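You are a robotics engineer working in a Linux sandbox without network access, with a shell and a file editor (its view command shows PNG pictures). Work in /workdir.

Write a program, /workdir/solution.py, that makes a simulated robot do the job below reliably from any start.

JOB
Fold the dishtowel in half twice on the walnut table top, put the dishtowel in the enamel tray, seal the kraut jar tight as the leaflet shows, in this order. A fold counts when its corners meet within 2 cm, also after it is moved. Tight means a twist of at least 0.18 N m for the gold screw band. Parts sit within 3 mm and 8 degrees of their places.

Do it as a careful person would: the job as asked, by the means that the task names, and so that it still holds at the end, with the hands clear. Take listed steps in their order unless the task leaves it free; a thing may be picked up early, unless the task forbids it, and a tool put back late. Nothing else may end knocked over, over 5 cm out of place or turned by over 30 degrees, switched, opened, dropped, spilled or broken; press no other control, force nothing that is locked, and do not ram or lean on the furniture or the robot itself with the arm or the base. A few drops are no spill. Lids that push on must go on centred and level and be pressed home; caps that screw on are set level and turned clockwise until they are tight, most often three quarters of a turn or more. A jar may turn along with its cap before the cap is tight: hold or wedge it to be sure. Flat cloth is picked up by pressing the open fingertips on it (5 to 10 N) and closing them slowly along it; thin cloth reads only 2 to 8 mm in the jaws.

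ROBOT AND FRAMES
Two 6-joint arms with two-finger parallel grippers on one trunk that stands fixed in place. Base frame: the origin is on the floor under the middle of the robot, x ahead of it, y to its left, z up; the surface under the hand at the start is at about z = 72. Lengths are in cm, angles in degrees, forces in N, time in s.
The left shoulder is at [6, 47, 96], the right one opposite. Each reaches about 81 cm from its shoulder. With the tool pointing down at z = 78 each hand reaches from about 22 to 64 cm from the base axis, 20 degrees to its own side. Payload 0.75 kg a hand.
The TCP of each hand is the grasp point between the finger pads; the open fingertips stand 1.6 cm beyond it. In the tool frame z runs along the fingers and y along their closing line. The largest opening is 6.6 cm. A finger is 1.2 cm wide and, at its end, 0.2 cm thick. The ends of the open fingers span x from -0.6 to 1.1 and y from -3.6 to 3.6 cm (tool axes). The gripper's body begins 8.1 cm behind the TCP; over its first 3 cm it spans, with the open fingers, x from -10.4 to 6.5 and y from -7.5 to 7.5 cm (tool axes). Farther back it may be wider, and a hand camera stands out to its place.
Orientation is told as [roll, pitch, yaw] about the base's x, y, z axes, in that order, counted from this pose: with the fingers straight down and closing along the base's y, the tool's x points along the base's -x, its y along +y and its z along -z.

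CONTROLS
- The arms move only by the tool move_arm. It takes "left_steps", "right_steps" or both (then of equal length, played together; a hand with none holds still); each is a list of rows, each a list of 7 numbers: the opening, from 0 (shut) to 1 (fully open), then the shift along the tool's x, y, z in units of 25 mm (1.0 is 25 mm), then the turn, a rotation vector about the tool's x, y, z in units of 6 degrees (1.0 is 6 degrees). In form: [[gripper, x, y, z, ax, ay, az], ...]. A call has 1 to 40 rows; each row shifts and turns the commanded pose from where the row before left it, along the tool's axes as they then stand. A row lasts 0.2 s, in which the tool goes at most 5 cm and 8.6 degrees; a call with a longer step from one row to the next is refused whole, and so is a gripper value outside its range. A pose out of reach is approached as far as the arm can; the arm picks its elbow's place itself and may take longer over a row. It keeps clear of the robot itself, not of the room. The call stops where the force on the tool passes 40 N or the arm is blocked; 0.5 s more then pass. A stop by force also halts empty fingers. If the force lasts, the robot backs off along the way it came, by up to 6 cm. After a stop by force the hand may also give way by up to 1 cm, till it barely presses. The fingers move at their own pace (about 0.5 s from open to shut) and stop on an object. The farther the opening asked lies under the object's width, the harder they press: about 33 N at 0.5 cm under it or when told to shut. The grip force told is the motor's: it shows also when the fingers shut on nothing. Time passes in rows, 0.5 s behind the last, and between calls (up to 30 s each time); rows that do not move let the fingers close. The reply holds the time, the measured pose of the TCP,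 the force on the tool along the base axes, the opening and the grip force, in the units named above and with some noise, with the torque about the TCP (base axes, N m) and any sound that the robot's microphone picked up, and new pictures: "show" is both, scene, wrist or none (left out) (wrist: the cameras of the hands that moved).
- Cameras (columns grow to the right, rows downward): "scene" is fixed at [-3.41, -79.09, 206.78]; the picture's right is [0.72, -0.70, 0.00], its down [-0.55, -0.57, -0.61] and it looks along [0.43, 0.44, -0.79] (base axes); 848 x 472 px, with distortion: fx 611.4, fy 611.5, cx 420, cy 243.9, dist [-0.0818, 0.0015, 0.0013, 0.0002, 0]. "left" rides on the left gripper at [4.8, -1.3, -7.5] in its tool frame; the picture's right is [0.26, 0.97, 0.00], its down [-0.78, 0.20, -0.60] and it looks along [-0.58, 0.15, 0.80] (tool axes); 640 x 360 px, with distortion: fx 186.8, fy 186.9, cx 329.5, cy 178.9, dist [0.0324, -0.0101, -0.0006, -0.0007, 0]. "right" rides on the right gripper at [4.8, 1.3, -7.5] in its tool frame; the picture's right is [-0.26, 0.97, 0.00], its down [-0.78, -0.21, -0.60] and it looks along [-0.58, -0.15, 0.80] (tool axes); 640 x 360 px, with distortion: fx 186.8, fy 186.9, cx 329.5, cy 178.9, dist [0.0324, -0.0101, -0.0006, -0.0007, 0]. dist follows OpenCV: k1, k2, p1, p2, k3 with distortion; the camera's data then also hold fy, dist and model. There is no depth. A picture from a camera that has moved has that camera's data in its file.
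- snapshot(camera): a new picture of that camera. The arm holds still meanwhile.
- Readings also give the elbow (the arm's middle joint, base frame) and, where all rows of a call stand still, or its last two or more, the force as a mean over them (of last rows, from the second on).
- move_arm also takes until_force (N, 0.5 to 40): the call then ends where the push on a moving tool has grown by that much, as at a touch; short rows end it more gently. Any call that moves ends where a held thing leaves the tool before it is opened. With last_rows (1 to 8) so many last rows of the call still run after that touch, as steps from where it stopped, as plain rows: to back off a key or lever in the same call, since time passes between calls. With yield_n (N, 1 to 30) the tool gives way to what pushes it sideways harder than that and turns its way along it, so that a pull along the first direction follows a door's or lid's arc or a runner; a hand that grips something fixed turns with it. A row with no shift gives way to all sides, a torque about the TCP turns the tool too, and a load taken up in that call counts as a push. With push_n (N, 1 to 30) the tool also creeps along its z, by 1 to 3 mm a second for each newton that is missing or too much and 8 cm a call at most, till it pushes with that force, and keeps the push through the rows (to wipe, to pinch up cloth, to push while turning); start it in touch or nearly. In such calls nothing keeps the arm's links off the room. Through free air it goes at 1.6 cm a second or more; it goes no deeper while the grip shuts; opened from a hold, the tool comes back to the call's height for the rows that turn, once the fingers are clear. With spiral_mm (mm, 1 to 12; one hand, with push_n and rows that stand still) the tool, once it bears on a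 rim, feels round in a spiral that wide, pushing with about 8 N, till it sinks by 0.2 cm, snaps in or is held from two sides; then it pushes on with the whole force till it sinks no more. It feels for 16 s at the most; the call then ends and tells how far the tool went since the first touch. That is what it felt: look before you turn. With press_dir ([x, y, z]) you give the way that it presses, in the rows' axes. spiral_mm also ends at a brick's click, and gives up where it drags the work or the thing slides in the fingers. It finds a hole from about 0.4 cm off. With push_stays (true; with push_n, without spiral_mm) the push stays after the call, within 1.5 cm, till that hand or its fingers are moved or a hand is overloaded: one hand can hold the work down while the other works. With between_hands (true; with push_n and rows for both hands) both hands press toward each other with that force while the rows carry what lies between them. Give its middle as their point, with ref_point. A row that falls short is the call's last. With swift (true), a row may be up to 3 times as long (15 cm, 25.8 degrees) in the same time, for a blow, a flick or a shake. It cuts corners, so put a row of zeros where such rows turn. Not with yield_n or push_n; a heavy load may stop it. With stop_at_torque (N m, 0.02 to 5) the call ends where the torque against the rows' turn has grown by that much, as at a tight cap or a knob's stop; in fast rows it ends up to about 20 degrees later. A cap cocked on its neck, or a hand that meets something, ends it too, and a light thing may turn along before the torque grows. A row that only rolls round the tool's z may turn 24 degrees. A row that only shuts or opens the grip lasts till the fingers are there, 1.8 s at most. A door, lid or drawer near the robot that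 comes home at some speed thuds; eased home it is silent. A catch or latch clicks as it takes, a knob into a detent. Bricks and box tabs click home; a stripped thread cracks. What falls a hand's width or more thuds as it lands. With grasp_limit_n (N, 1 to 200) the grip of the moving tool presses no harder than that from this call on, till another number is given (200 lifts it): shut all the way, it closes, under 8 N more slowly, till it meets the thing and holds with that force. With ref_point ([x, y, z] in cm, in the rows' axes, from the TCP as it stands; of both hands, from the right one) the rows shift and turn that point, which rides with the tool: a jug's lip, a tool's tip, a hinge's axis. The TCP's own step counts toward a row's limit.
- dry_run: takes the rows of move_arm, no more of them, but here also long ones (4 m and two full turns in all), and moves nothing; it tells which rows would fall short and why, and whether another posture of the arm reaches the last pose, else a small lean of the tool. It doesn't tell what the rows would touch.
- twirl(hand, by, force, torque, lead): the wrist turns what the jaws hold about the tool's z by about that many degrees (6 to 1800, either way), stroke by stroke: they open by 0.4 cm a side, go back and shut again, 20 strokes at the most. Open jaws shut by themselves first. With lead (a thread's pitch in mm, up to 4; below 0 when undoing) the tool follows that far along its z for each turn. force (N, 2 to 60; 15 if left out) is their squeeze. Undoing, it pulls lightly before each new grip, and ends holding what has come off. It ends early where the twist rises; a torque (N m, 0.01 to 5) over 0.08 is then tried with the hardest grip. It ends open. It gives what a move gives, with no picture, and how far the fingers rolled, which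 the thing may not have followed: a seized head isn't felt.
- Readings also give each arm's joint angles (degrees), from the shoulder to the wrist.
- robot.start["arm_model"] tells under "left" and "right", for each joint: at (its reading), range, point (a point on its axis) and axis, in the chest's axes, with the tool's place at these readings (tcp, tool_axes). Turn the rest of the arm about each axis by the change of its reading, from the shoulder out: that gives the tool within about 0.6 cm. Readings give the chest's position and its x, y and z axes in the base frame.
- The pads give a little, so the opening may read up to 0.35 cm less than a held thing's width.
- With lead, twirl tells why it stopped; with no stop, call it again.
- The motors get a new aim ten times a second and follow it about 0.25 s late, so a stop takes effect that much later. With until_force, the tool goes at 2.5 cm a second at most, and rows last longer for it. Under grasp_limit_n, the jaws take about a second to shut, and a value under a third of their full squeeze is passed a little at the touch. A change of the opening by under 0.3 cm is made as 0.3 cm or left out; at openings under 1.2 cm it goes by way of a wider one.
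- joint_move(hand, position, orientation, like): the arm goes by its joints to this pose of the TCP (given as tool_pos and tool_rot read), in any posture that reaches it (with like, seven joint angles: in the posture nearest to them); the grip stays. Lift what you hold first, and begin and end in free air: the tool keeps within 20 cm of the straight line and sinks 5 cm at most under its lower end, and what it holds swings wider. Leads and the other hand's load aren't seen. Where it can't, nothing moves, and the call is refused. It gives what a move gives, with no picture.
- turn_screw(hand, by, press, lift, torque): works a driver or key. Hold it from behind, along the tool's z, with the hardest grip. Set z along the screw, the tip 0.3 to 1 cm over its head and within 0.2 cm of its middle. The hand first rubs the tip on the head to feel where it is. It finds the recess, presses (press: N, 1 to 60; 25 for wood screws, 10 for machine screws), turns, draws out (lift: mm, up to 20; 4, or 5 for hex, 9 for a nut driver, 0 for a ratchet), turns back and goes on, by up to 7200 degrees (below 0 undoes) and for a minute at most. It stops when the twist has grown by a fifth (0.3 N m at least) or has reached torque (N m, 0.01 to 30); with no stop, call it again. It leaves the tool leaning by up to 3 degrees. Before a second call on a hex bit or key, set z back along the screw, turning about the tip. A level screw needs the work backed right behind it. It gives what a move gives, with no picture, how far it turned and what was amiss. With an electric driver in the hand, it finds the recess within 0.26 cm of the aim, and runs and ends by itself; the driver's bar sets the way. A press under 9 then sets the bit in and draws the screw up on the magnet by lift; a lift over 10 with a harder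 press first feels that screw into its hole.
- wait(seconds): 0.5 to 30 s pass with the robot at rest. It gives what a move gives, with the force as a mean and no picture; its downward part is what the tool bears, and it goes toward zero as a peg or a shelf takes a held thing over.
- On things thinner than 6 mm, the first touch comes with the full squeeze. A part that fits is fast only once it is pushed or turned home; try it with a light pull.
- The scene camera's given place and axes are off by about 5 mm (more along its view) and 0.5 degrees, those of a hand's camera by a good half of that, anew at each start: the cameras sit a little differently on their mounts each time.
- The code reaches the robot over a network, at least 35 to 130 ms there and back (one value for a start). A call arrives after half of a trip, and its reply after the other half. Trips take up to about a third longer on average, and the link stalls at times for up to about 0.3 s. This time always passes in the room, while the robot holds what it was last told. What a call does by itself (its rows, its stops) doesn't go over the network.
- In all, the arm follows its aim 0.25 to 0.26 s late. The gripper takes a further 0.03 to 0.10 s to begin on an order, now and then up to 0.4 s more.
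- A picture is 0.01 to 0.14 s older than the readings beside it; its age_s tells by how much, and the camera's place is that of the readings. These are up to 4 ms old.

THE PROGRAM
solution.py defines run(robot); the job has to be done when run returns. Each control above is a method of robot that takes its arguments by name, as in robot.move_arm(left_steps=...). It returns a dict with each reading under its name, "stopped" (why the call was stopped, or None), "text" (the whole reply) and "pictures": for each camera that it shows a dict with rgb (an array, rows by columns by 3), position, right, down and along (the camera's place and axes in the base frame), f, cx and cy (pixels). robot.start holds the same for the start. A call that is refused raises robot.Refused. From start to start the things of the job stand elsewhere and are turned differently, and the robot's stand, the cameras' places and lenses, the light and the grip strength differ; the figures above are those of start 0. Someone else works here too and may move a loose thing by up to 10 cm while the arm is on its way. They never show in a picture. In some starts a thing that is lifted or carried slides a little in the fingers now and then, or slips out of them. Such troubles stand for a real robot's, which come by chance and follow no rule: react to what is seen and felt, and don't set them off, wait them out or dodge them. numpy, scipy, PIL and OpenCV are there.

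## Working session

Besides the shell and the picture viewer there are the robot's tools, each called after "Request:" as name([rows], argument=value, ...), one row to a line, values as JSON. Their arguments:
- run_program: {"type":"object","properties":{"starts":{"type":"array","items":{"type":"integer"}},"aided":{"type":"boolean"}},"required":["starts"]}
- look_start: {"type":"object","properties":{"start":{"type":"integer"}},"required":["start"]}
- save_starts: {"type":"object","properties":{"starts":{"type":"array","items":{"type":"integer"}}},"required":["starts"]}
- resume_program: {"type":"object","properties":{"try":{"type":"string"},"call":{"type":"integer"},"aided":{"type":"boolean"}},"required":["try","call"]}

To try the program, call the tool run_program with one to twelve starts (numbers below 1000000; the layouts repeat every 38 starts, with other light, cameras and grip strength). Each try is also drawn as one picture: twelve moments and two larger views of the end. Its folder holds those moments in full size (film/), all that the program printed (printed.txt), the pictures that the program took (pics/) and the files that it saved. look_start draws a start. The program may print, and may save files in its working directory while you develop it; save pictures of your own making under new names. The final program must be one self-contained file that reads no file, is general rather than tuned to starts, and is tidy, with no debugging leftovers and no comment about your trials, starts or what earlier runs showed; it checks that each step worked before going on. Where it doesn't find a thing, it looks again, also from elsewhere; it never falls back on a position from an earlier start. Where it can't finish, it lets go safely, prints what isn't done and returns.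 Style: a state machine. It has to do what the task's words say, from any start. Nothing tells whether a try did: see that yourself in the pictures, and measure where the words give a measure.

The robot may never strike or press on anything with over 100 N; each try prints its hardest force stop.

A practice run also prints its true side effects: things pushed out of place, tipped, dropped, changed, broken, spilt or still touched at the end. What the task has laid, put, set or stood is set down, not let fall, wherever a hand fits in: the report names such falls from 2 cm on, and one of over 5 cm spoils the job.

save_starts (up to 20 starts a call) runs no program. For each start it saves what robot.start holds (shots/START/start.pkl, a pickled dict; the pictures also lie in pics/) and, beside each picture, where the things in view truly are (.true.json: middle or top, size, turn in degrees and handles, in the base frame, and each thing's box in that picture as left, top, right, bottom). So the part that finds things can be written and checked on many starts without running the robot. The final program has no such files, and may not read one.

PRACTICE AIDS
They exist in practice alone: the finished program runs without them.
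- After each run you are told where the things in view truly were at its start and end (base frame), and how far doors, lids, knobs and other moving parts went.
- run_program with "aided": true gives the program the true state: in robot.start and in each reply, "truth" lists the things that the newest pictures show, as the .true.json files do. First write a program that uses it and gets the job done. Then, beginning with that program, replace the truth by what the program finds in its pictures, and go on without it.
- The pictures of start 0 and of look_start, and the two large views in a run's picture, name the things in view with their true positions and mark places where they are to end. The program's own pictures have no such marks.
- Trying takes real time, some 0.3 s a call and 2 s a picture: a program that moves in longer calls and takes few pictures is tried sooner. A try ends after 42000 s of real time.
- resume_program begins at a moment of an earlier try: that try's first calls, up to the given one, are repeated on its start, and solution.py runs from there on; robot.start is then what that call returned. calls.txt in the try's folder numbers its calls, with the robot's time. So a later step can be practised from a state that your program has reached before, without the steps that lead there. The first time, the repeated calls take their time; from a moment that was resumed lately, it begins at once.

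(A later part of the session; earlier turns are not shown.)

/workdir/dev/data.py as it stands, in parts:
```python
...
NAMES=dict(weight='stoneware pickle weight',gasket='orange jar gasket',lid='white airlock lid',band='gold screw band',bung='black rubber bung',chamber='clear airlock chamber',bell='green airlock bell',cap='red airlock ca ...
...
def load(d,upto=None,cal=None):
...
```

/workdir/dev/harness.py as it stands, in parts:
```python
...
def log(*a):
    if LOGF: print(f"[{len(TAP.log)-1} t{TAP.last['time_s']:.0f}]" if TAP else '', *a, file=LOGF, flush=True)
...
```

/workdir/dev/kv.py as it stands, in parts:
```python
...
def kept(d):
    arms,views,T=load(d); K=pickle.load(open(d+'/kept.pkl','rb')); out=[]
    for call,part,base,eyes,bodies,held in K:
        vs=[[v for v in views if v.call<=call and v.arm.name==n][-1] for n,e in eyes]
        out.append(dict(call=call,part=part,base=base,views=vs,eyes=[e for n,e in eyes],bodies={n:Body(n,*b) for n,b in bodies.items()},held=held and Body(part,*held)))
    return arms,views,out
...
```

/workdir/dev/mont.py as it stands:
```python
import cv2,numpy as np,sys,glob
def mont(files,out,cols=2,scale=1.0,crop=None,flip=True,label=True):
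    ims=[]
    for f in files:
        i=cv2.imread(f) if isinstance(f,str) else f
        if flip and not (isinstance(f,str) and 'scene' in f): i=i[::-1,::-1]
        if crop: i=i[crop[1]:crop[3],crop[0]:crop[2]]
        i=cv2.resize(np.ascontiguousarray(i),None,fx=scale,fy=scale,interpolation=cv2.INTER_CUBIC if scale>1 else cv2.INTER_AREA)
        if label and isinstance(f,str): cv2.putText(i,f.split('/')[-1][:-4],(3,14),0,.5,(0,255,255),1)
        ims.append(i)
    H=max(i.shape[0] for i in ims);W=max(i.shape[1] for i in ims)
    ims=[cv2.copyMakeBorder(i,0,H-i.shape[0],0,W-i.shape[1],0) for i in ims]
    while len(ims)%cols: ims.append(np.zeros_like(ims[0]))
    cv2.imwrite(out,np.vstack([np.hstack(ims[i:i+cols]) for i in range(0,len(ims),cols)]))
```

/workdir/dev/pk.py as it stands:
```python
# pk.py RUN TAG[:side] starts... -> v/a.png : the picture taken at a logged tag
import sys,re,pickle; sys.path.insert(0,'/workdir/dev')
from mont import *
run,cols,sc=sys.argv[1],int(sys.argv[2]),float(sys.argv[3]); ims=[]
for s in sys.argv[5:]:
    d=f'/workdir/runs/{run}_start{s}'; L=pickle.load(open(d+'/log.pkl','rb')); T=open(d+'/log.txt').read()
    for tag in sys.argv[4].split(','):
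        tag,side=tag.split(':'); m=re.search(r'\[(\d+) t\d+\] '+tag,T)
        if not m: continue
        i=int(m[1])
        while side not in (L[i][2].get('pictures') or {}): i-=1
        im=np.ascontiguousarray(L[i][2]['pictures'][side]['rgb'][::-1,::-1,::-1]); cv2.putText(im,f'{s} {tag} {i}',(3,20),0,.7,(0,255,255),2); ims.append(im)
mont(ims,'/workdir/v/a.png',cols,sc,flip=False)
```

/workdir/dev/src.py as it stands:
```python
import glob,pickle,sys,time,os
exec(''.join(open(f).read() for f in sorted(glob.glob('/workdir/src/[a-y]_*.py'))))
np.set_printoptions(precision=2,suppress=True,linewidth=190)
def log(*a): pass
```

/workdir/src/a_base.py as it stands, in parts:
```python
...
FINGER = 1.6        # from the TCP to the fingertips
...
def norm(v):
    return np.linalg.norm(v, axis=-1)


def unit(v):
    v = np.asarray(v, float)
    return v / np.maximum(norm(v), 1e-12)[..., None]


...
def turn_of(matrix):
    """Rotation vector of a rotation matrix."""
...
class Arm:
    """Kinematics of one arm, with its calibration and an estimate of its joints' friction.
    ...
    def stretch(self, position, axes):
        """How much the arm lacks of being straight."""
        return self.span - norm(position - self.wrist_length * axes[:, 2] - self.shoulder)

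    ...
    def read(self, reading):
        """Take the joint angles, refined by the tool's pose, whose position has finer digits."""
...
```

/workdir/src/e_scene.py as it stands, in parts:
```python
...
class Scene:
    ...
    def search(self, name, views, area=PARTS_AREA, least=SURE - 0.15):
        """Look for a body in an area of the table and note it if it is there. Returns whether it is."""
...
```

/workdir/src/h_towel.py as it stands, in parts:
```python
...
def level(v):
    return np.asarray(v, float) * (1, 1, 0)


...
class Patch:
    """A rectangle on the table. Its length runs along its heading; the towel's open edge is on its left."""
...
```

```bash
cd /workdir; cat > /tmp/c5.py <<'E'
import os,pickle,re,sys
exec(open('/workdir/dev/data.py').read())
for s,calls in((5,(12,13,14,15,16,17,19,21,23,30)),(4,(12,13,14,17,19,26))):
    d=f'/workdir/runs/035_start{s}'; arms,views,T=load(d); L=pickle.load(open(d+'/log.pkl','rb')); a=arms[1]; print(s,a.offsets,a.sag*100)
    for i in calls:
        a.read(L[i][2]); p,r=a.pose; g=L[i][3][1][1]
        print(i,'tip',p+r@(0,-a.width/2,FINGER),'goal tip',g[0]+g[1]@(0,-a.width/2,FINGER),'turn',turn_of(r@g[1].T).round(1),'q',a.q.round(),round(a.stretch(p,r),1))
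E
python3 /tmp/c5.py; ls -la dev/cal/5* dev/cal/4.*; python3 dev/pk.py 2>&1 | tail -1
```

```text
5 [-0.95 -0.37 -0.2   1.96  3.17 -2.22] [0.   0.26 0.21 2.6  2.6  0.  ]
12 tip [ 39.84 -18.44  72.66] goal tip [ 40.15 -18.73  72.8 ] turn [0.1 0.1 0.5] q [ 41.  39.  98.  -2.  41. -48.] 16.4
13 tip [ 39.93 -18.27  72.24] goal tip [ 40.12 -18.73  72.33] turn [ 0.1 -0.4  0.4] q [ 32.  68.  50.  19.  98. -61.] 3.5
14 tip [ 40.42 -18.14  72.25] goal tip [ 39.2  -18.73  73.28] turn [-0.3 -0.   0.9] q [ 32.  67.  51.  20. 101. -60.] 3.5
15 tip [ 39.87 -20.83  72.32] goal tip [ 38.84 -21.17  72.41] turn [ 1.5 -2.5 -0.4] q [ 29.  56.  71.  21.  89. -63.] 7.9
16 tip [ 37.85 -21.7   72.35] goal tip [ 36.05 -21.55  72.43] turn [ 1.3 -3.4 -1.4] q [ 21.  35. 123.  88.  40. -62.] 26.6
17 tip [ 34.45 -21.25  72.33] goal tip [ 32.25 -20.95  72.42] turn [ 0.9 -3.7 -2.1] q [ 25.  33. 132. 102.  38. -71.] 30.3
19 tip [ 32.82 -21.04  72.29] goal tip [ 30.55 -20.95  72.43] turn [ 1.1 -4.  -2. ] q [ 27.  32. 135. 107.  38. -75.] 31.7
21 tip [ 31.05 -20.89  72.27] goal tip [ 28.95 -20.95  72.42] turn [ 1.3 -3.8 -1.7] q [ 29.  31. 138. 111.  39. -78.] 33.1
23 tip [ 30.14 -20.32  72.31] goal tip [ 28.95 -21.09  72.28] turn [ 2.2 -3.1 -0.5] q [ 26.  37. 138. 111.  43. -85.] 33.4
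30 tip [ 32.46 -10.74  72.87] goal tip [ 31.31 -10.54  73.1 ] turn [ 0.3 -2.  -0.9] q [ 62.  62.  57. -17.  90.  73.] 4.7
4 [-0.18 -0.29 -0.11  0.89  0.28 -0.64] [0.   0.27 0.2  2.49 2.49 0.  ]
12 tip [ 40.08 -16.29  72.85] goal tip [ 40.15 -16.63  72.8 ] turn [ 0.2 -0.2  0.3] q [ 42.  40.  93.  -1.  46. -48.] 14.8
13 tip [ 39.98 -16.34  72.23] goal tip [ 40.13 -16.62  72.33] turn [ 0.2 -0.2  0.2] q [ 33.  66.  52.  19.  96. -61.] 3.7
14 tip [ 39.99 -16.65  72.27] goal tip [ 40.05 -16.62  72.4 ] turn [-0.4 -0.1 -0.1] q [ 33.  64.  54.  22. 102. -60.] 4.1
17 tip [ 32.1  -18.94  72.24] goal tip [ 32.25 -18.87  72.4 ] turn [0.  0.5 0. ] q [ 30.  32. 130. 100.  40. -64.] 29.8
19 tip [ 32.03 -18.63  72.53] goal tip [ 32.25 -18.97  72.3 ] turn [0.6 0.2 0.3] q [ 26.  36. 131. 102.  42. -72.] 30.3
26 tip [31.1  -9.16 73.22] goal tip [30.71 -9.05 73.07] turn [-0.3 -0.7  0.1] q [ 65.  63.  55. -18.  94.  66.] 4.4
-rw-r--r-- 1 agent agent  9704 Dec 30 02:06 dev/cal/4.npy
-rw-r--r-- 1 agent agent   758 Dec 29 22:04 dev/cal/4.pkl
-rw-r--r-- 1 agent agent 10730 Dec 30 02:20 dev/cal/4.v2
-rw-r--r-- 1 agent agent  8960 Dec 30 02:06 dev/cal/5.npy
-rw-r--r-- 1 agent agent   758 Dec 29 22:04 dev/cal/5.pkl
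-rw-r--r-- 1 agent agent  9986 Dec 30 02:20 dev/cal/5.v2
IndexError: list index out of range
```

```bash
cd /workdir; python3 - <<'E'
import pickle,glob
n=0
for f in sorted(glob.glob('runs/00*/log.pkl'))[:40]:
    try: L=pickle.load(open(f,'rb'))
    except Exception as e: continue
    for e in L:
        if e[0]=='dry_run': print(f,{k:v for k,v in e[2].items()}); n+=1; break
    if n>2: break
L=pickle.load(open('runs/035_start5/log.pkl','rb')); print(L[14][2]['text'][:900]); print(L[14][1])
E
grep -l dry_run runs/*/calls.txt | head -3
```

```text
runs/006_start14/log.pkl {'stopped': None, 'text': 'every row is in reach', 'every row is in reach': '', 'truth': [{'name': 'dishtowel', 'centre': [47.4, -1.5, 72.1], 'corners': [[32.1, 19.4, 72.1], [32.1, -20.8, 72.1], [61.8, -21.8, 72.1], [61.8, 18.4, 72.1]], 'top_z': 72.2, 'own_corners': [[32.1, 19.4, 72.1], [32.1, -20.8, 72.1], [61.8, -21.8, 72.1], [61.8, 18.4, 72.1]], 'lies_open': 1.0}, {'name': 'walnut table top', 'top': [59.0, 2.0, 72.0], 'size': [119.0, 69.0], 'yaw': -90.0}, {'name': 'enamel tray', 'top': [54.0, -38.2, 72.4], 'size': [21.0, 26.0], 'yaw': -117.0}, {'name': 'kraut jar', 'centre': [50.1, 29.1, 77.7], 'size': [8.2, 8.2, 11.5], 'yaw': -71.0, 'tilt': 0, 'foot_top_z': [72.0, 83.5]}, {'name': 'stoneware pickle weight', 'centre': [67.7, 33.8, 73.0], 'size': [3.6, 3.6, 2.0], 'yaw': -110.0, 'tilt': 0, 'foot_top_z': [72.0, 74.0]}, {'name': 'orange jar gasket', 'centre': [56.5, 43.0, 74.4], 'size': [5.1, 5.1, 0.4], 'yaw': -90.0, 'tilt': 0, 'foot_top_z': [74.2, 74.6]}, {'name': 'white airlock lid', 'centre': [60.8, 32.5, 73.0], 'size': [5.1, 5.1, 2.0], 'yaw': 98.0, 'tilt': 0, 'foot_top_z': [72.0, 74.0]}, {'name': 'black rubber bung', 'centre': [62.9, 40.4, 72.9], 'size': [2.2, 2.2, 1.9], 'yaw': -159.0, 'tilt': 0, 'foot_top_z':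 [72.0, 73.9]}, {'name': 'clear airlock chamber', 'centre': [26.3, 29.6, 74.5], 'size': [3.2, 3.2, 5.1], 'yaw': 118.0, 'tilt': 0, 'foot_top_z': [72.0, 77.1]}, {'name': 'green airlock bell', 'centre': [36.7, 33.7, 73.5], 'size': [1.9, 1.9, 3.1], 'yaw': 156.0, 'tilt': 0, 'foot_top_z': [72.0, 75.1]}, {'name': 'gold screw band', 'centre': [55.5, 55.7, 72.9], 'size': [5.8, 5.8, 1.9], 'yaw': -122.0, 'tilt': 0, 'foot_top_z': [72.0, 73.9]}, {'name': 'red airlock cap', 'centre': [37.7, 24.5, 72.8], 'size': [3.8, 3.8, 1.6], 'yaw': -49.0, 'tilt': 0, 'foot_top_z': [72.0, 73.6]}, {'name': 'enamel tray', 'centre': [54.0, -38.2, 73.2], 'size': [22.0, 27.0, 2.5], 'yaw': -117.0, 'tilt': 0, 'foot_top_z': [72.0, 74.5]}, {'name': 'airlock parts board', 'centre': [50.5, 43.0, 73.5], 'size': [8.0, 19.0, 3.0], 'yaw': -90.0, 'tilt': 0, 'foot_top_z': [72.0, 75.0]}], 'pictures': {}, 'cmd': {'left': (array([32.9, 17.9, 75. ]), array([[-2.22044605e-16,  1.00000000e+00,  0.00000000e+00],
       [ 1.00000000e+00,  2.22044605e-16,  0.00000000e+00],
       [ 0.00000000e+00,  0.00000000e+00, -1.00000000e+00]])), 'right': (array([ 32.9, -19.3,  75. ]), array([[-2.22044605e-16, -1.00000000e+00,  0.00000000e+00],
       [-1.00000000e+00,  2.22044605e-16,  0.00000000e+00],
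       [ 0.00000000e+00,  0.00000000e+00, -1.00000000e+00]]))}, 'rt': 0.3129608631134033}
runs/006_start16/log.pkl {'stopped': None, 'text': 'every row is in reach', 'every row is in reach': '', 'truth': [{'name': 'dishtowel', 'centre': [48.6, -1.4, 72.1], 'corners': [[33.5, 19.6, 72.1], [33.3, -20.6, 72.1], [63.0, -21.8, 72.1], [63.2, 18.4, 72.1]], 'top_z': 72.2, 'own_corners': [[33.5, 19.6, 72.1], [33.3, -20.6, 72.1], [63.0, -21.8, 72.1], [63.2, 18.4, 72.1]], 'lies_open': 1.0}, {'name': 'walnut table top', 'top': [59.0, 2.0, 72.0], 'size': [119.0, 69.0], 'yaw': -90.0}, {'name': 'enamel tray', 'top': [54.6, -38.8, 72.4], 'size': [21.0, 26.0], 'yaw': -118.0}, {'name': 'kraut jar', 'centre': [54.8, 28.0, 77.7], 'size': [8.2, 8.2, 11.5], 'yaw': -73.0, 'tilt': 0, 'foot_top_z': [72.0, 83.5]}, {'name': 'stoneware pickle weight', 'centre': [74.6, 43.8, 73.0], 'size': [3.6, 3.6, 2.0], 'yaw': -116.0, 'tilt': 0, 'foot_top_z': [72.0, 74.0]}, {'name': 'orange jar gasket', 'centre': [56.0, 46.6, 74.4], 'size': [5.1, 5.1, 0.4], 'yaw': -85.0, 'tilt': 0, 'foot_top_z': [74.2, 74.6]}, {'name': 'white airlock lid', 'centre': [41.5, 28.5, 73.0], 'size': [5.1, 5.1, 2.0], 'yaw': -85.0, 'tilt': 0, 'foot_top_z': [72.0, 74.0]}, {'name': 'black rubber bung', 'centre': [46.1, 35.2, 72.9], 'size': [2.2, 2.2, 1.9], 'yaw': 38.0, 'tilt': 0, 'foot_top_z': [72.0, 73.9]}, {'name': 'clear airlock chamber', 'centre': [27.8, 33.4, 74.5], 'size': [3.2, 3.2, 5.1], 'yaw': -16.0, 'tilt': 0, 'foot_top_z': [72.0, 77.1]}, {'name': 'green airlock bell', 'centre': [38.4, 38.4, 73.5], 'size': [1.9, 1.9, 3.1], 'yaw': -69.0, 'tilt': 0, 'foot_top_z': [72.0, 75.1]}, {'name': 'gold screw band', 'centre': [35.4, 30.2, 72.9], 'size': [5.8, 5.8, 1.9], 'yaw': 17.0, 'tilt': 0, 'foot_top_z': [72.0, 73.9]}, {'name': 'red airlock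 cap', 'centre': [32.8, 40.6, 72.8], 'size': [3.8, 3.8, 1.6], 'yaw': 152.0, 'tilt': 0, 'foot_top_z': [72.0, 73.6]}, {'name': 'enamel tray', 'centre': [54.6, -38.8, 73.2], 'size': [22.0, 27.0, 2.5], 'yaw': -118.0, 'tilt': 0, 'foot_top_z': [72.0, 74.5]}, {'name': 'airlock parts board', 'centre': [50.0, 46.1, 73.5], 'size': [8.0, 19.0, 3.0], 'yaw': -85.0, 'tilt': 0, 'foot_top_z': [72.0, 75.0]}, {'name': 'kraut jar leaflet', 'centre': [79.0, 5.8, 85.3], 'size': [42.0, 19.3, 26.5], 'yaw': -97.0, 'tilt': 0, 'foot_top_z': [72.0, 98.5]}], 'pictures': {}, 'cmd': {'left': (array([35.5, 17.6, 75. ]), array([[-0.70710678,  0.70710678,  0.        ],
       [ 0.70710678,  0.70710678,  0.        ],
       [ 0.        ,  0.        , -1.        ]])), 'right': (array([ 35.3, -18.6,  75. ]), array([[-0.70710678, -0.70710678,  0.        ],
       [-0.70710678,  0.70710678,  0.        ],
       [ 0.        ,  0.        , -1.        ]]))}, 'rt': 0.28663063049316406}
runs/006_start20/log.pkl {'stopped': None, 'text': 'every row is in reach', 'every row is in reach': '', 'truth': [{'name': 'dishtowel', 'centre': [45.9, 4.9, 72.1], 'corners': [[30.7, 25.8, 72.1], [30.7, -14.4, 72.1], [60.5, -15.4, 72.1], [60.4, 24.9, 72.1]], 'top_z': 72.2, 'own_corners': [[30.7, 25.8, 72.1], [30.7, -14.4, 72.1], [60.5, -15.4, 72.1], [60.4, 24.9, 72.1]], 'lies_open': 1.0}, {'name': 'kraut jar', 'centre': [59.3, 31.0, 77.7], 'size': [8.2, 8.2, 11.5], 'yaw': -170.0, 'tilt': 0, 'foot_top_z': [72.0, 83.5]}, {'name': 'stoneware pickle weight', 'centre': [44.7, 38.5, 73.0], 'size': [3.6, 3.6, 2.0], 'yaw': 80.0, 'tilt': 0, 'foot_top_z': [72.0, 74.0]}, {'name': 'orange jar gasket', 'centre': [56.5, 52.2, 74.4], 'size': [5.1, 5.1, 0.4], 'yaw': -81.0, 'tilt': 0, 'foot_top_z': [74.2, 74.6]}, {'name': 'white airlock lid', 'centre':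 [45.5, 30.6, 73.0], 'size': [5.1, 5.1, 2.0], 'yaw': -162.0, 'tilt': 0, 'foot_top_z': [72.0, 74.0]}, {'name': 'black rubber bung', 'centre': [66.3, 49.0, 72.9], 'size': [2.2, 2.2, 1.9], 'yaw': -157.0, 'tilt': 0, 'foot_top_z': [72.0, 73.9]}, {'name': 'clear airlock chamber', 'centre': [47.7, 53.7, 75.5], 'size': [3.2, 3.2, 5.1], 'yaw': -105.0, 'tilt': 0, 'foot_top_z': [73.0, 78.1]}, {'name': 'green airlock bell', 'centre': [52.8, 42.5, 73.5], 'size': [1.9, 1.9, 3.1], 'yaw': -118.0, 'tilt': 0, 'foot_top_z': [72.0, 75.1]}, {'name': 'gold screw band', 'centre': [32.0, 38.6, 72.9], 'size': [5.8, 5.8, 1.9], 'yaw': -81.0, 'tilt': 0, 'foot_top_z': [72.0, 73.9]}, {'name': 'red airlock cap', 'centre': [34.1, 49.6, 72.8], 'size': [3.8, 3.8, 1.6], 'yaw': 153.0, 'tilt': 0, 'foot_top_z': [72.0, 73.6]}, {'name': 'enamel tray', 'centre': [45.9, -32.4, 73.2], 'size': [22.0, 27.0, 2.5], 'yaw': -106.0, 'tilt': 0, 'foot_top_z': [72.0, 74.5]}, {'name': 'airlock parts board', 'centre': [50.6, 51.3, 73.5], 'size': [8.0, 19.0, 3.0], 'yaw': -81.0, 'tilt': 0, 'foot_top_z': [72.0, 75.0]}, {'name': 'kraut jar leaflet', 'centre': [75.5, 20.9, 85.3], 'size': [42.0, 19.3, 26.5], 'yaw': -90.0, 'tilt': 0, 'foot_top_z': [72.0, 98.5]}], 'pictures': {}, 'cmd': {'left': (array([31.9, 24.8, 75. ]), array([[-1.,  0.,  0.],
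       [ 0.,  1.,  0.],
       [ 0.,  0., -1.]])), 'right': (array([ 31.9, -13.4,  75. ]), array([[-1.,  0.,  0.],
       [ 0.,  1.,  0.],
       [ 0.,  0., -1.]]))}, 'rt': 0.3538222312927246}
time_s: 43.7
left_tool_pos: [40.69, 12.28, 74.22]
left_tool_rot: [-0.5, -1.3, -87.7]
left_wrist_force: [5.9, -4.3, 0.2]
left_wrist_torque: [0.2, 0.34, 0.03]
left_gripper_width: 0.2
left_grip_force: 32.9
left_joint angles: [44.5, 45.1, 0.0, 83.6, 1.5, 50.7, -44.2]
left_elbow: [24.19, 29.12, 112.9]
right_tool_pos: [40.39, -17.72, 73.78]
right_tool_rot: [42.7, 2.5, 90.1]
right_wrist_force: [-23.2, -14.7, 14.2]
right_wrist_torque: [-0.13, 0.42, 0.06]
right_gripper_width: 4.16
right_grip_force: 0.1
right_joint angles: [32.0, 66.8, 0.0, 50.7, 19.7, 100.7, -60.3]
right_elbow: [31.42, -31.2, 102.3]
right joints allow a turn about the tool's z of: [230.0, -110.0]
chest position: [-0.02, -0.0, 96.01]
chest axes: [[1.0, 0.0, 0.0003], [0.0, 1.0, 0.0], [-0.0003, 0.0, 1.0]]
stops so far: 1, the hardest at 44 N
stopped in row 2 (right hand): the force on the tool passed its limit at 44 N (the readings 
{'right_steps': [[0.3333333333333333, -0.07201708763090668, 0.751382305435702, -0.745397977906878, 0.14031805547379442, -0.12789144230866178, -0.15151337269774082], [0.6666666666666666, -0.05501184385980755, 0.4451595602356241, 0.014497045669352268, -0.09764367096096642, 0.01943631553212889, -0.03703690174195074], [1.0, 0.024895368531174415, 0.4287071670388582, -0.015948062486013374, -0.13244890525065708, 0.008136809945201445, 0.02594536085602472], [1.0, 0, 0, 0, 0, 0, 0], [1.0, 0, 0, 0, 0, 0, 0]]}
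runs/006_start14/calls.txt
runs/006_start16/calls.txt
runs/006_start20/calls.txt
```

```bash
cd /workdir; cat > /tmp/c5.py <<'E'
import os,pickle,re,sys
exec(open('/workdir/dev/data.py').read())
for s in (0,1,2,3,4,5,7,8,11,14,44):
    d=f'/workdir/runs/035_start{s}'; L=pickle.load(open(d+'/log.pkl','rb')); arms=[Arm(n,L[0][2]) for n in('left','right')]
    for a,c in zip(arms,pickle.load(open(d+'/cal.pkl','rb'))): a.offsets,a.sag,a.mount=c
    a=arms[1]; K={}
    for k in pickle.load(open(d+'/kept.pkl','rb')): K.setdefault(k[1],k)
    def tip(i,e=0):
        while 'left_tool_pos' not in L[i][2]: i-=1
        a.read(L[i][2]); p,r=a.pose; g=L[i][3][1][1]; t=p+r@(0,-a.width/2,FINGER)
        return t-(g[0]+g[1]@(0,-a.width/2,FINGER)) if e else t
    C=K['packet'][3]; m=(C[0]+C[3])/2; p=Patch(*K['packet'][2]); f=(C[1]+C[2])/2-m; T=K['taken'][3]; g=(T[1]+T[2]-T[0]-T[3])/2
    txt=open(d+'/log.txt').read(); mx=lambda a,b:max(norm(L[i][2]['right_wrist_force']) for i in range(a,b) if 'left_tool_pos' in L[i][2])
    print(s,'slid err',tip(K['slid'][0],1).round(1),'close',(tip(K['gripped'][0])-tip(K['slid'][0]))[:2].round(1),'land err',tip(K['landed'][0],1).round(1),'flap',np.round([f@p.along,f@p.across],1),'scooped',round(g@unit(level(T[0]-K['taken'][2][0]))*1.2,1),re.search('left corner err (\S+ \S+)',txt)[1],'Fmax',round(mx(K['laid'][0],K['slid'][0])),round(mx(K['landed'][0]-2,K['landed'][0]+2)),round(mx(K['taken'][0]-4,K['taken'][0]+4)))
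E
python3 /tmp/c5.py 2>&1 | grep -v Warn
```

```text
  print(s,'slid err',tip(K['slid'][0],1).round(1),'close',(tip(K['gripped'][0])-tip(K['slid'][0]))[:2].round(1),'land err',tip(K['landed'][0],1).round(1),'flap',np.round([f@p.along,f@p.across],1),'scooped',round(g@unit(level(T[0]-K['taken'][2][0]))*1.2,1),re.search('left corner err (\S+ \S+)',txt)[1],'Fmax',round(mx(K['laid'][0],K['slid'][0])),round(mx(K['landed'][0]-2,K['landed'][0]+2)),round(mx(K['taken'][0]-4,K['taken'][0]+4)))
0 slid err [-0.1  0.2  0. ] close [0.  0.3] land err [0.4 0.  0.3] flap [-0.1 -0. ] scooped -1.1 -0.08 0.24 Fmax 21 19 26
1 slid err [-0.2  0.3  0. ] close [0.  0.3] land err [0.3 0.  0.3] flap [0.7 0.1] scooped 0.2 -0.08 0.64 Fmax 22 18 19
2 slid err [-0.1  0.  -0.1] close [0.3 0.3] land err [0.4 0.  0.4] flap [ 0.2 -0.1] scooped -0.3 -0.16 0.86 Fmax 22 21 15
3 slid err [-0.   0.1  0. ] close [0.  0.1] land err [0.6 0.2 0.5] flap [ 0.3 -0.2] scooped -0.2 0.51 0.26 Fmax 20 18 15
4 slid err [-0.2 -0.1 -0.2] close [-0.1  0.3] land err [ 0.4 -0.1  0.1] flap [ 0.1 -0. ] scooped -0.3 0.15 0.29 Fmax 21 22 14
5 slid err [ 2.1  0.1 -0.1] close [-0.9  0.5] land err [ 1.1 -0.2 -0.2] flap [-0.1 -2.4] scooped -2.0 0.1 0.58 Fmax 31 27 22
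7 slid err [-0.2  0.2  0.1] close [-0.   0.2] land err [ 0.4 -0.1  0.3] flap [ 0.1 -0.2] scooped -0.3 0.02 0.39 Fmax 24 22 21
8 slid err [0.2 0.2 0. ] close [-0.2  0.6] land err [ 0.4 -0.1  0.4] flap [-0.  -0.4] scooped -1.0 0.42 -0.37 Fmax 20 20 16
11 slid err [-0.2  0.1 -0.2] close [-0.   0.2] land err [ 0.3 -0.   0.2] flap [-0.2 -0.1] scooped -1.3 -0.09 0.33 Fmax 23 22 20
14 slid err [0.1 0.4 0.1] close [-0.1 -0.1] land err [0.4 0.  0.3] flap [ 0.4 -0.2] scooped -0.1 0.12 0.42 Fmax 19 22 23
44 slid err [0.1 0.1 0.2] close [0.1 0.3] land err [0.4 0.1 0.2] flap [-0.   0.1] scooped -0.4 -0.3 0.28 Fmax 23 19 13
```

```bash
cd /workdir; cat > dev/slides.py <<'E'
import os,pickle,re,sys,glob
exec(open('/workdir/dev/data.py').read())
np.set_printoptions(precision=2,suppress=True)
for d in sorted(sum((glob.glob(f'/workdir/runs/{r}_start*') for r in sys.argv[1:]),[])):
    txt=open(d+'/log.txt').read()
    if '] load' not in txt: continue
    L=pickle.load(open(d+'/log.pkl','rb')); arms=[Arm(n,L[0][2]) for n in('left','right')]
    for a,c in zip(arms,pickle.load(open(d+'/cal.pkl','rb'))): a.offsets,a.sag,a.mount=c
    a=arms[0]; T={}; TT=[]
    for e in L:
        for t in e[2].get('truth') or []: T[t['name']]=t
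        TT.append(dict(T))
    out=[]; first=None
    for m in re.finditer(r'\[(\d+) t\d+\] (gripped|load .* w \S+ (\w+) .* lean (\d+) m(\S+))',txt):
        i=int(m[1])
        if m[2]=='gripped': first=None; continue
        j=i
        while 'left_tool_pos' not in L[j][2]: j-=1
        a.read(L[j][2]); p,r=a.pose; t=TT[i][NAMES[m[3]]]; c=(t['centre']-p)@r
        if first is None: first=c; out.append(f"\n  {m[3]} T{t['tilt']}/{m[4]}")
        else: out.append(f"{(c-first).round(1).tolist()}T{t['tilt']}/{m[4]}".replace('-0.0','0').replace('0.0','0').replace(' ',''))
    print(d[-12:],*[o.replace('\n  ','| ') for o in out])
E
python3 dev/slides.py 022 023 035 | cut -c1-700
```

```text
/022_start10 | weight T0/0 [-0.1,-0.1,0]T0/1 | gasket T0/1 [0,0.1,-0.1]T1/0 | lid T0/1 [0,-0.1,0.1]T0/0 | band T0/1 [0.1,-0.4,0.5]T0/1
s/022_start4 | weight T0/0 [0,0,-0.1]T0/0 | gasket T0/1 [0,-0.1,-0.1]T1/3 | lid T1/1 [0,0,-0.1]T1/0 | band T1/1 [0.1,0.1,0]T1/0
s/022_start5 | weight T1/0 [-0.3,0.1,0.1]T0/1 | gasket T0/0 [-0.2,0.1,-0.1]T0/1 | lid T0/1 [-0.4,0.6,-0.1]T1/0 | band T1/0 [0.3,-0.5,0.1]T1/1
s/023_start0 | weight T0/1 [0.1,0.2,-0.1]T1/0 | gasket T0/0 [0.1,0.3,-0.1]T0/0 | lid T0/1 [0.1,0,0.5]T4/2 | band T0/2 [0,0.1,-0.2]T2/2
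/023_start10 | weight T0/0 [0,0.1,0]T0/1 | gasket T0/1 [-0.1,0,0]T1/1 | lid T0/1 [0,0,0]T1/1 | band T1/1 [0,-0.5,0]T1/1 | bung T0/1 [0,0.1,0]T1/1 | chamber T1/0 [0,0,0]T1/1 | bell T0/1 [-0.1,0.1,-0.1]T1/2 | cap T1/1 [0,0,0]T1/2
s/023_start3 | weight T0/0 [-0.2,0.1,0.1]T1/1 | weight T0/0 [0.1,0,-0.1]T0/1 | gasket T0/0 [-0.1,0,-0.1]T0/1 | lid T0/0 [0.1,0.1,-0.2]T0/0 | band T1/1 [0.5,0.3,-0.1]T1/1
s/023_start4 | weight T0/0 [-0.1,-0.1,0.3]T0/1 | gasket T2/1 [0.1,-0.1,-0.1]T1/2 | lid T0/1 [0,-0.1,0]T1/0 | band T0/1 [0,0.1,0]T1/0 | bung T0/0 [0,-0.1,-0.1]T1/1 | chamber T0/0 [0,-0.1,0]T1/1 | bell T0/4 [-0.1,0,-0.1]T4/0 | cap T1/2 [-0.1,0,-0.1]T1/0
s/023_start6 | weight T0/1 [-0.1,0,0]T0/1 | gasket T0/1 [0.1,-0.2,0.1]T1/0 | lid T0/1 [-0.1,-0.1,0.1]T1/0 | band T0/1 [-0.5,-0.2,0]T1/0 | bung T0/0 [0,-0.1,-0.1]T1/1 | chamber T1/0 [-0.1,0.1,0]T1/2 | bell T0/5 [-0.1,-0.3,0]T5/2 | cap T1/1 [0.1,-0.2,0.3]T3/1
s/035_start0 | weight T0/1 [0.1,0.2,-0.1]T1/1 | gasket T0/1 [0.2,0.3,-0.1]T0/1 | lid T0/1 [-0.1,0.2,-0.1]T1/0 | band T0/1 [0.1,0,-0.3]T1/1 | bung T0/0 [0.2,0.1,-0.1]T0/0 [0.2,0.2,-0.1]T1/0 [0.1,0.1,0.4]T1/8 [-0.1,0.2,0.2]T18/17 [0,0.1,0.2]T1/0 [0,0.2,0.3]T1/0 [-0.1,0.2,0.2]T1/0
s/035_start1 | chamber T91/91 [0.6,0.1,-0.4]T89/89 | weight T0/1 [-0.1,0,-0.1]T1/7 | gasket T0/1 [-0.1,0,0]T1/0 | lid T0/1 [-0.1,0.1,-0.1]T0/0 | band T0/1 [0.5,-0.2,-0.1]T0/0 [0.4,-0.3,0]T0/0 | bung T179/179 [-0.1,0.6,-0.3]T90/89 | bung T90/90 [-0.1,0.3,0.5]T3/1 [0.1,0.3,0.7]T2/1 [0,0.3,0.7]T1/1 [0.1,0.4,0.8]T2/1 [0.2,0.3,1.0]T1/18 [-0.2,0.3,1.0]T41/8 [-0.3,0.3,0.9]T31/2 [-0.2,0.3,0.9]T27/1
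/035_start11 | bung T64/65 [0,0,0.1]T0/0 | weight T1/0 [0.3,0.1,-0.1]T1/1 | gasket T0/1 [0.1,2.5,2.0]T42/3 | lid T0/0 [0.1,-0.2,0]T0/0 | band T1/1 [0.3,0.1,0]T2/2 | bung T0/1 [0.1,-0.1,0]T1/1 [0.1,-0.1,-0.1]T6/0 | chamber T90/91 [0.3,0,0.1]T1/1 | chamber T4/1 [-0.1,0,0]T4/0 | bell T1/1 [-0.2,0.1,0.2]T2/1 | cap T0/0 [0.1,-0.1,0]T0/2 | cap T6/16
s/035_start3 | weight T0/2 [-0.2,0.1,0.2]T2/0 | weight T0/0 [0,-0.1,-0.1]T1/1 | gasket T0/0 [0,0,0.4]T2/3 | lid T0/0 [0.1,0.1,-0.1]T0/0 | band T0/0 [0.3,0.3,-0.1]T1/1 | band T1/2
s/035_start7 | weight T0/0 [-0.3,-0.3,0.1]T3/1 | weight T0/0 [0,0,0]T1/0 | gasket T0/0 [-0.1,0,0]T0/0 | lid T0/0 [0,0.1,0]T0/0 | band T0/0 [0.3,0.2,0]T1/0 | band T1/3
```

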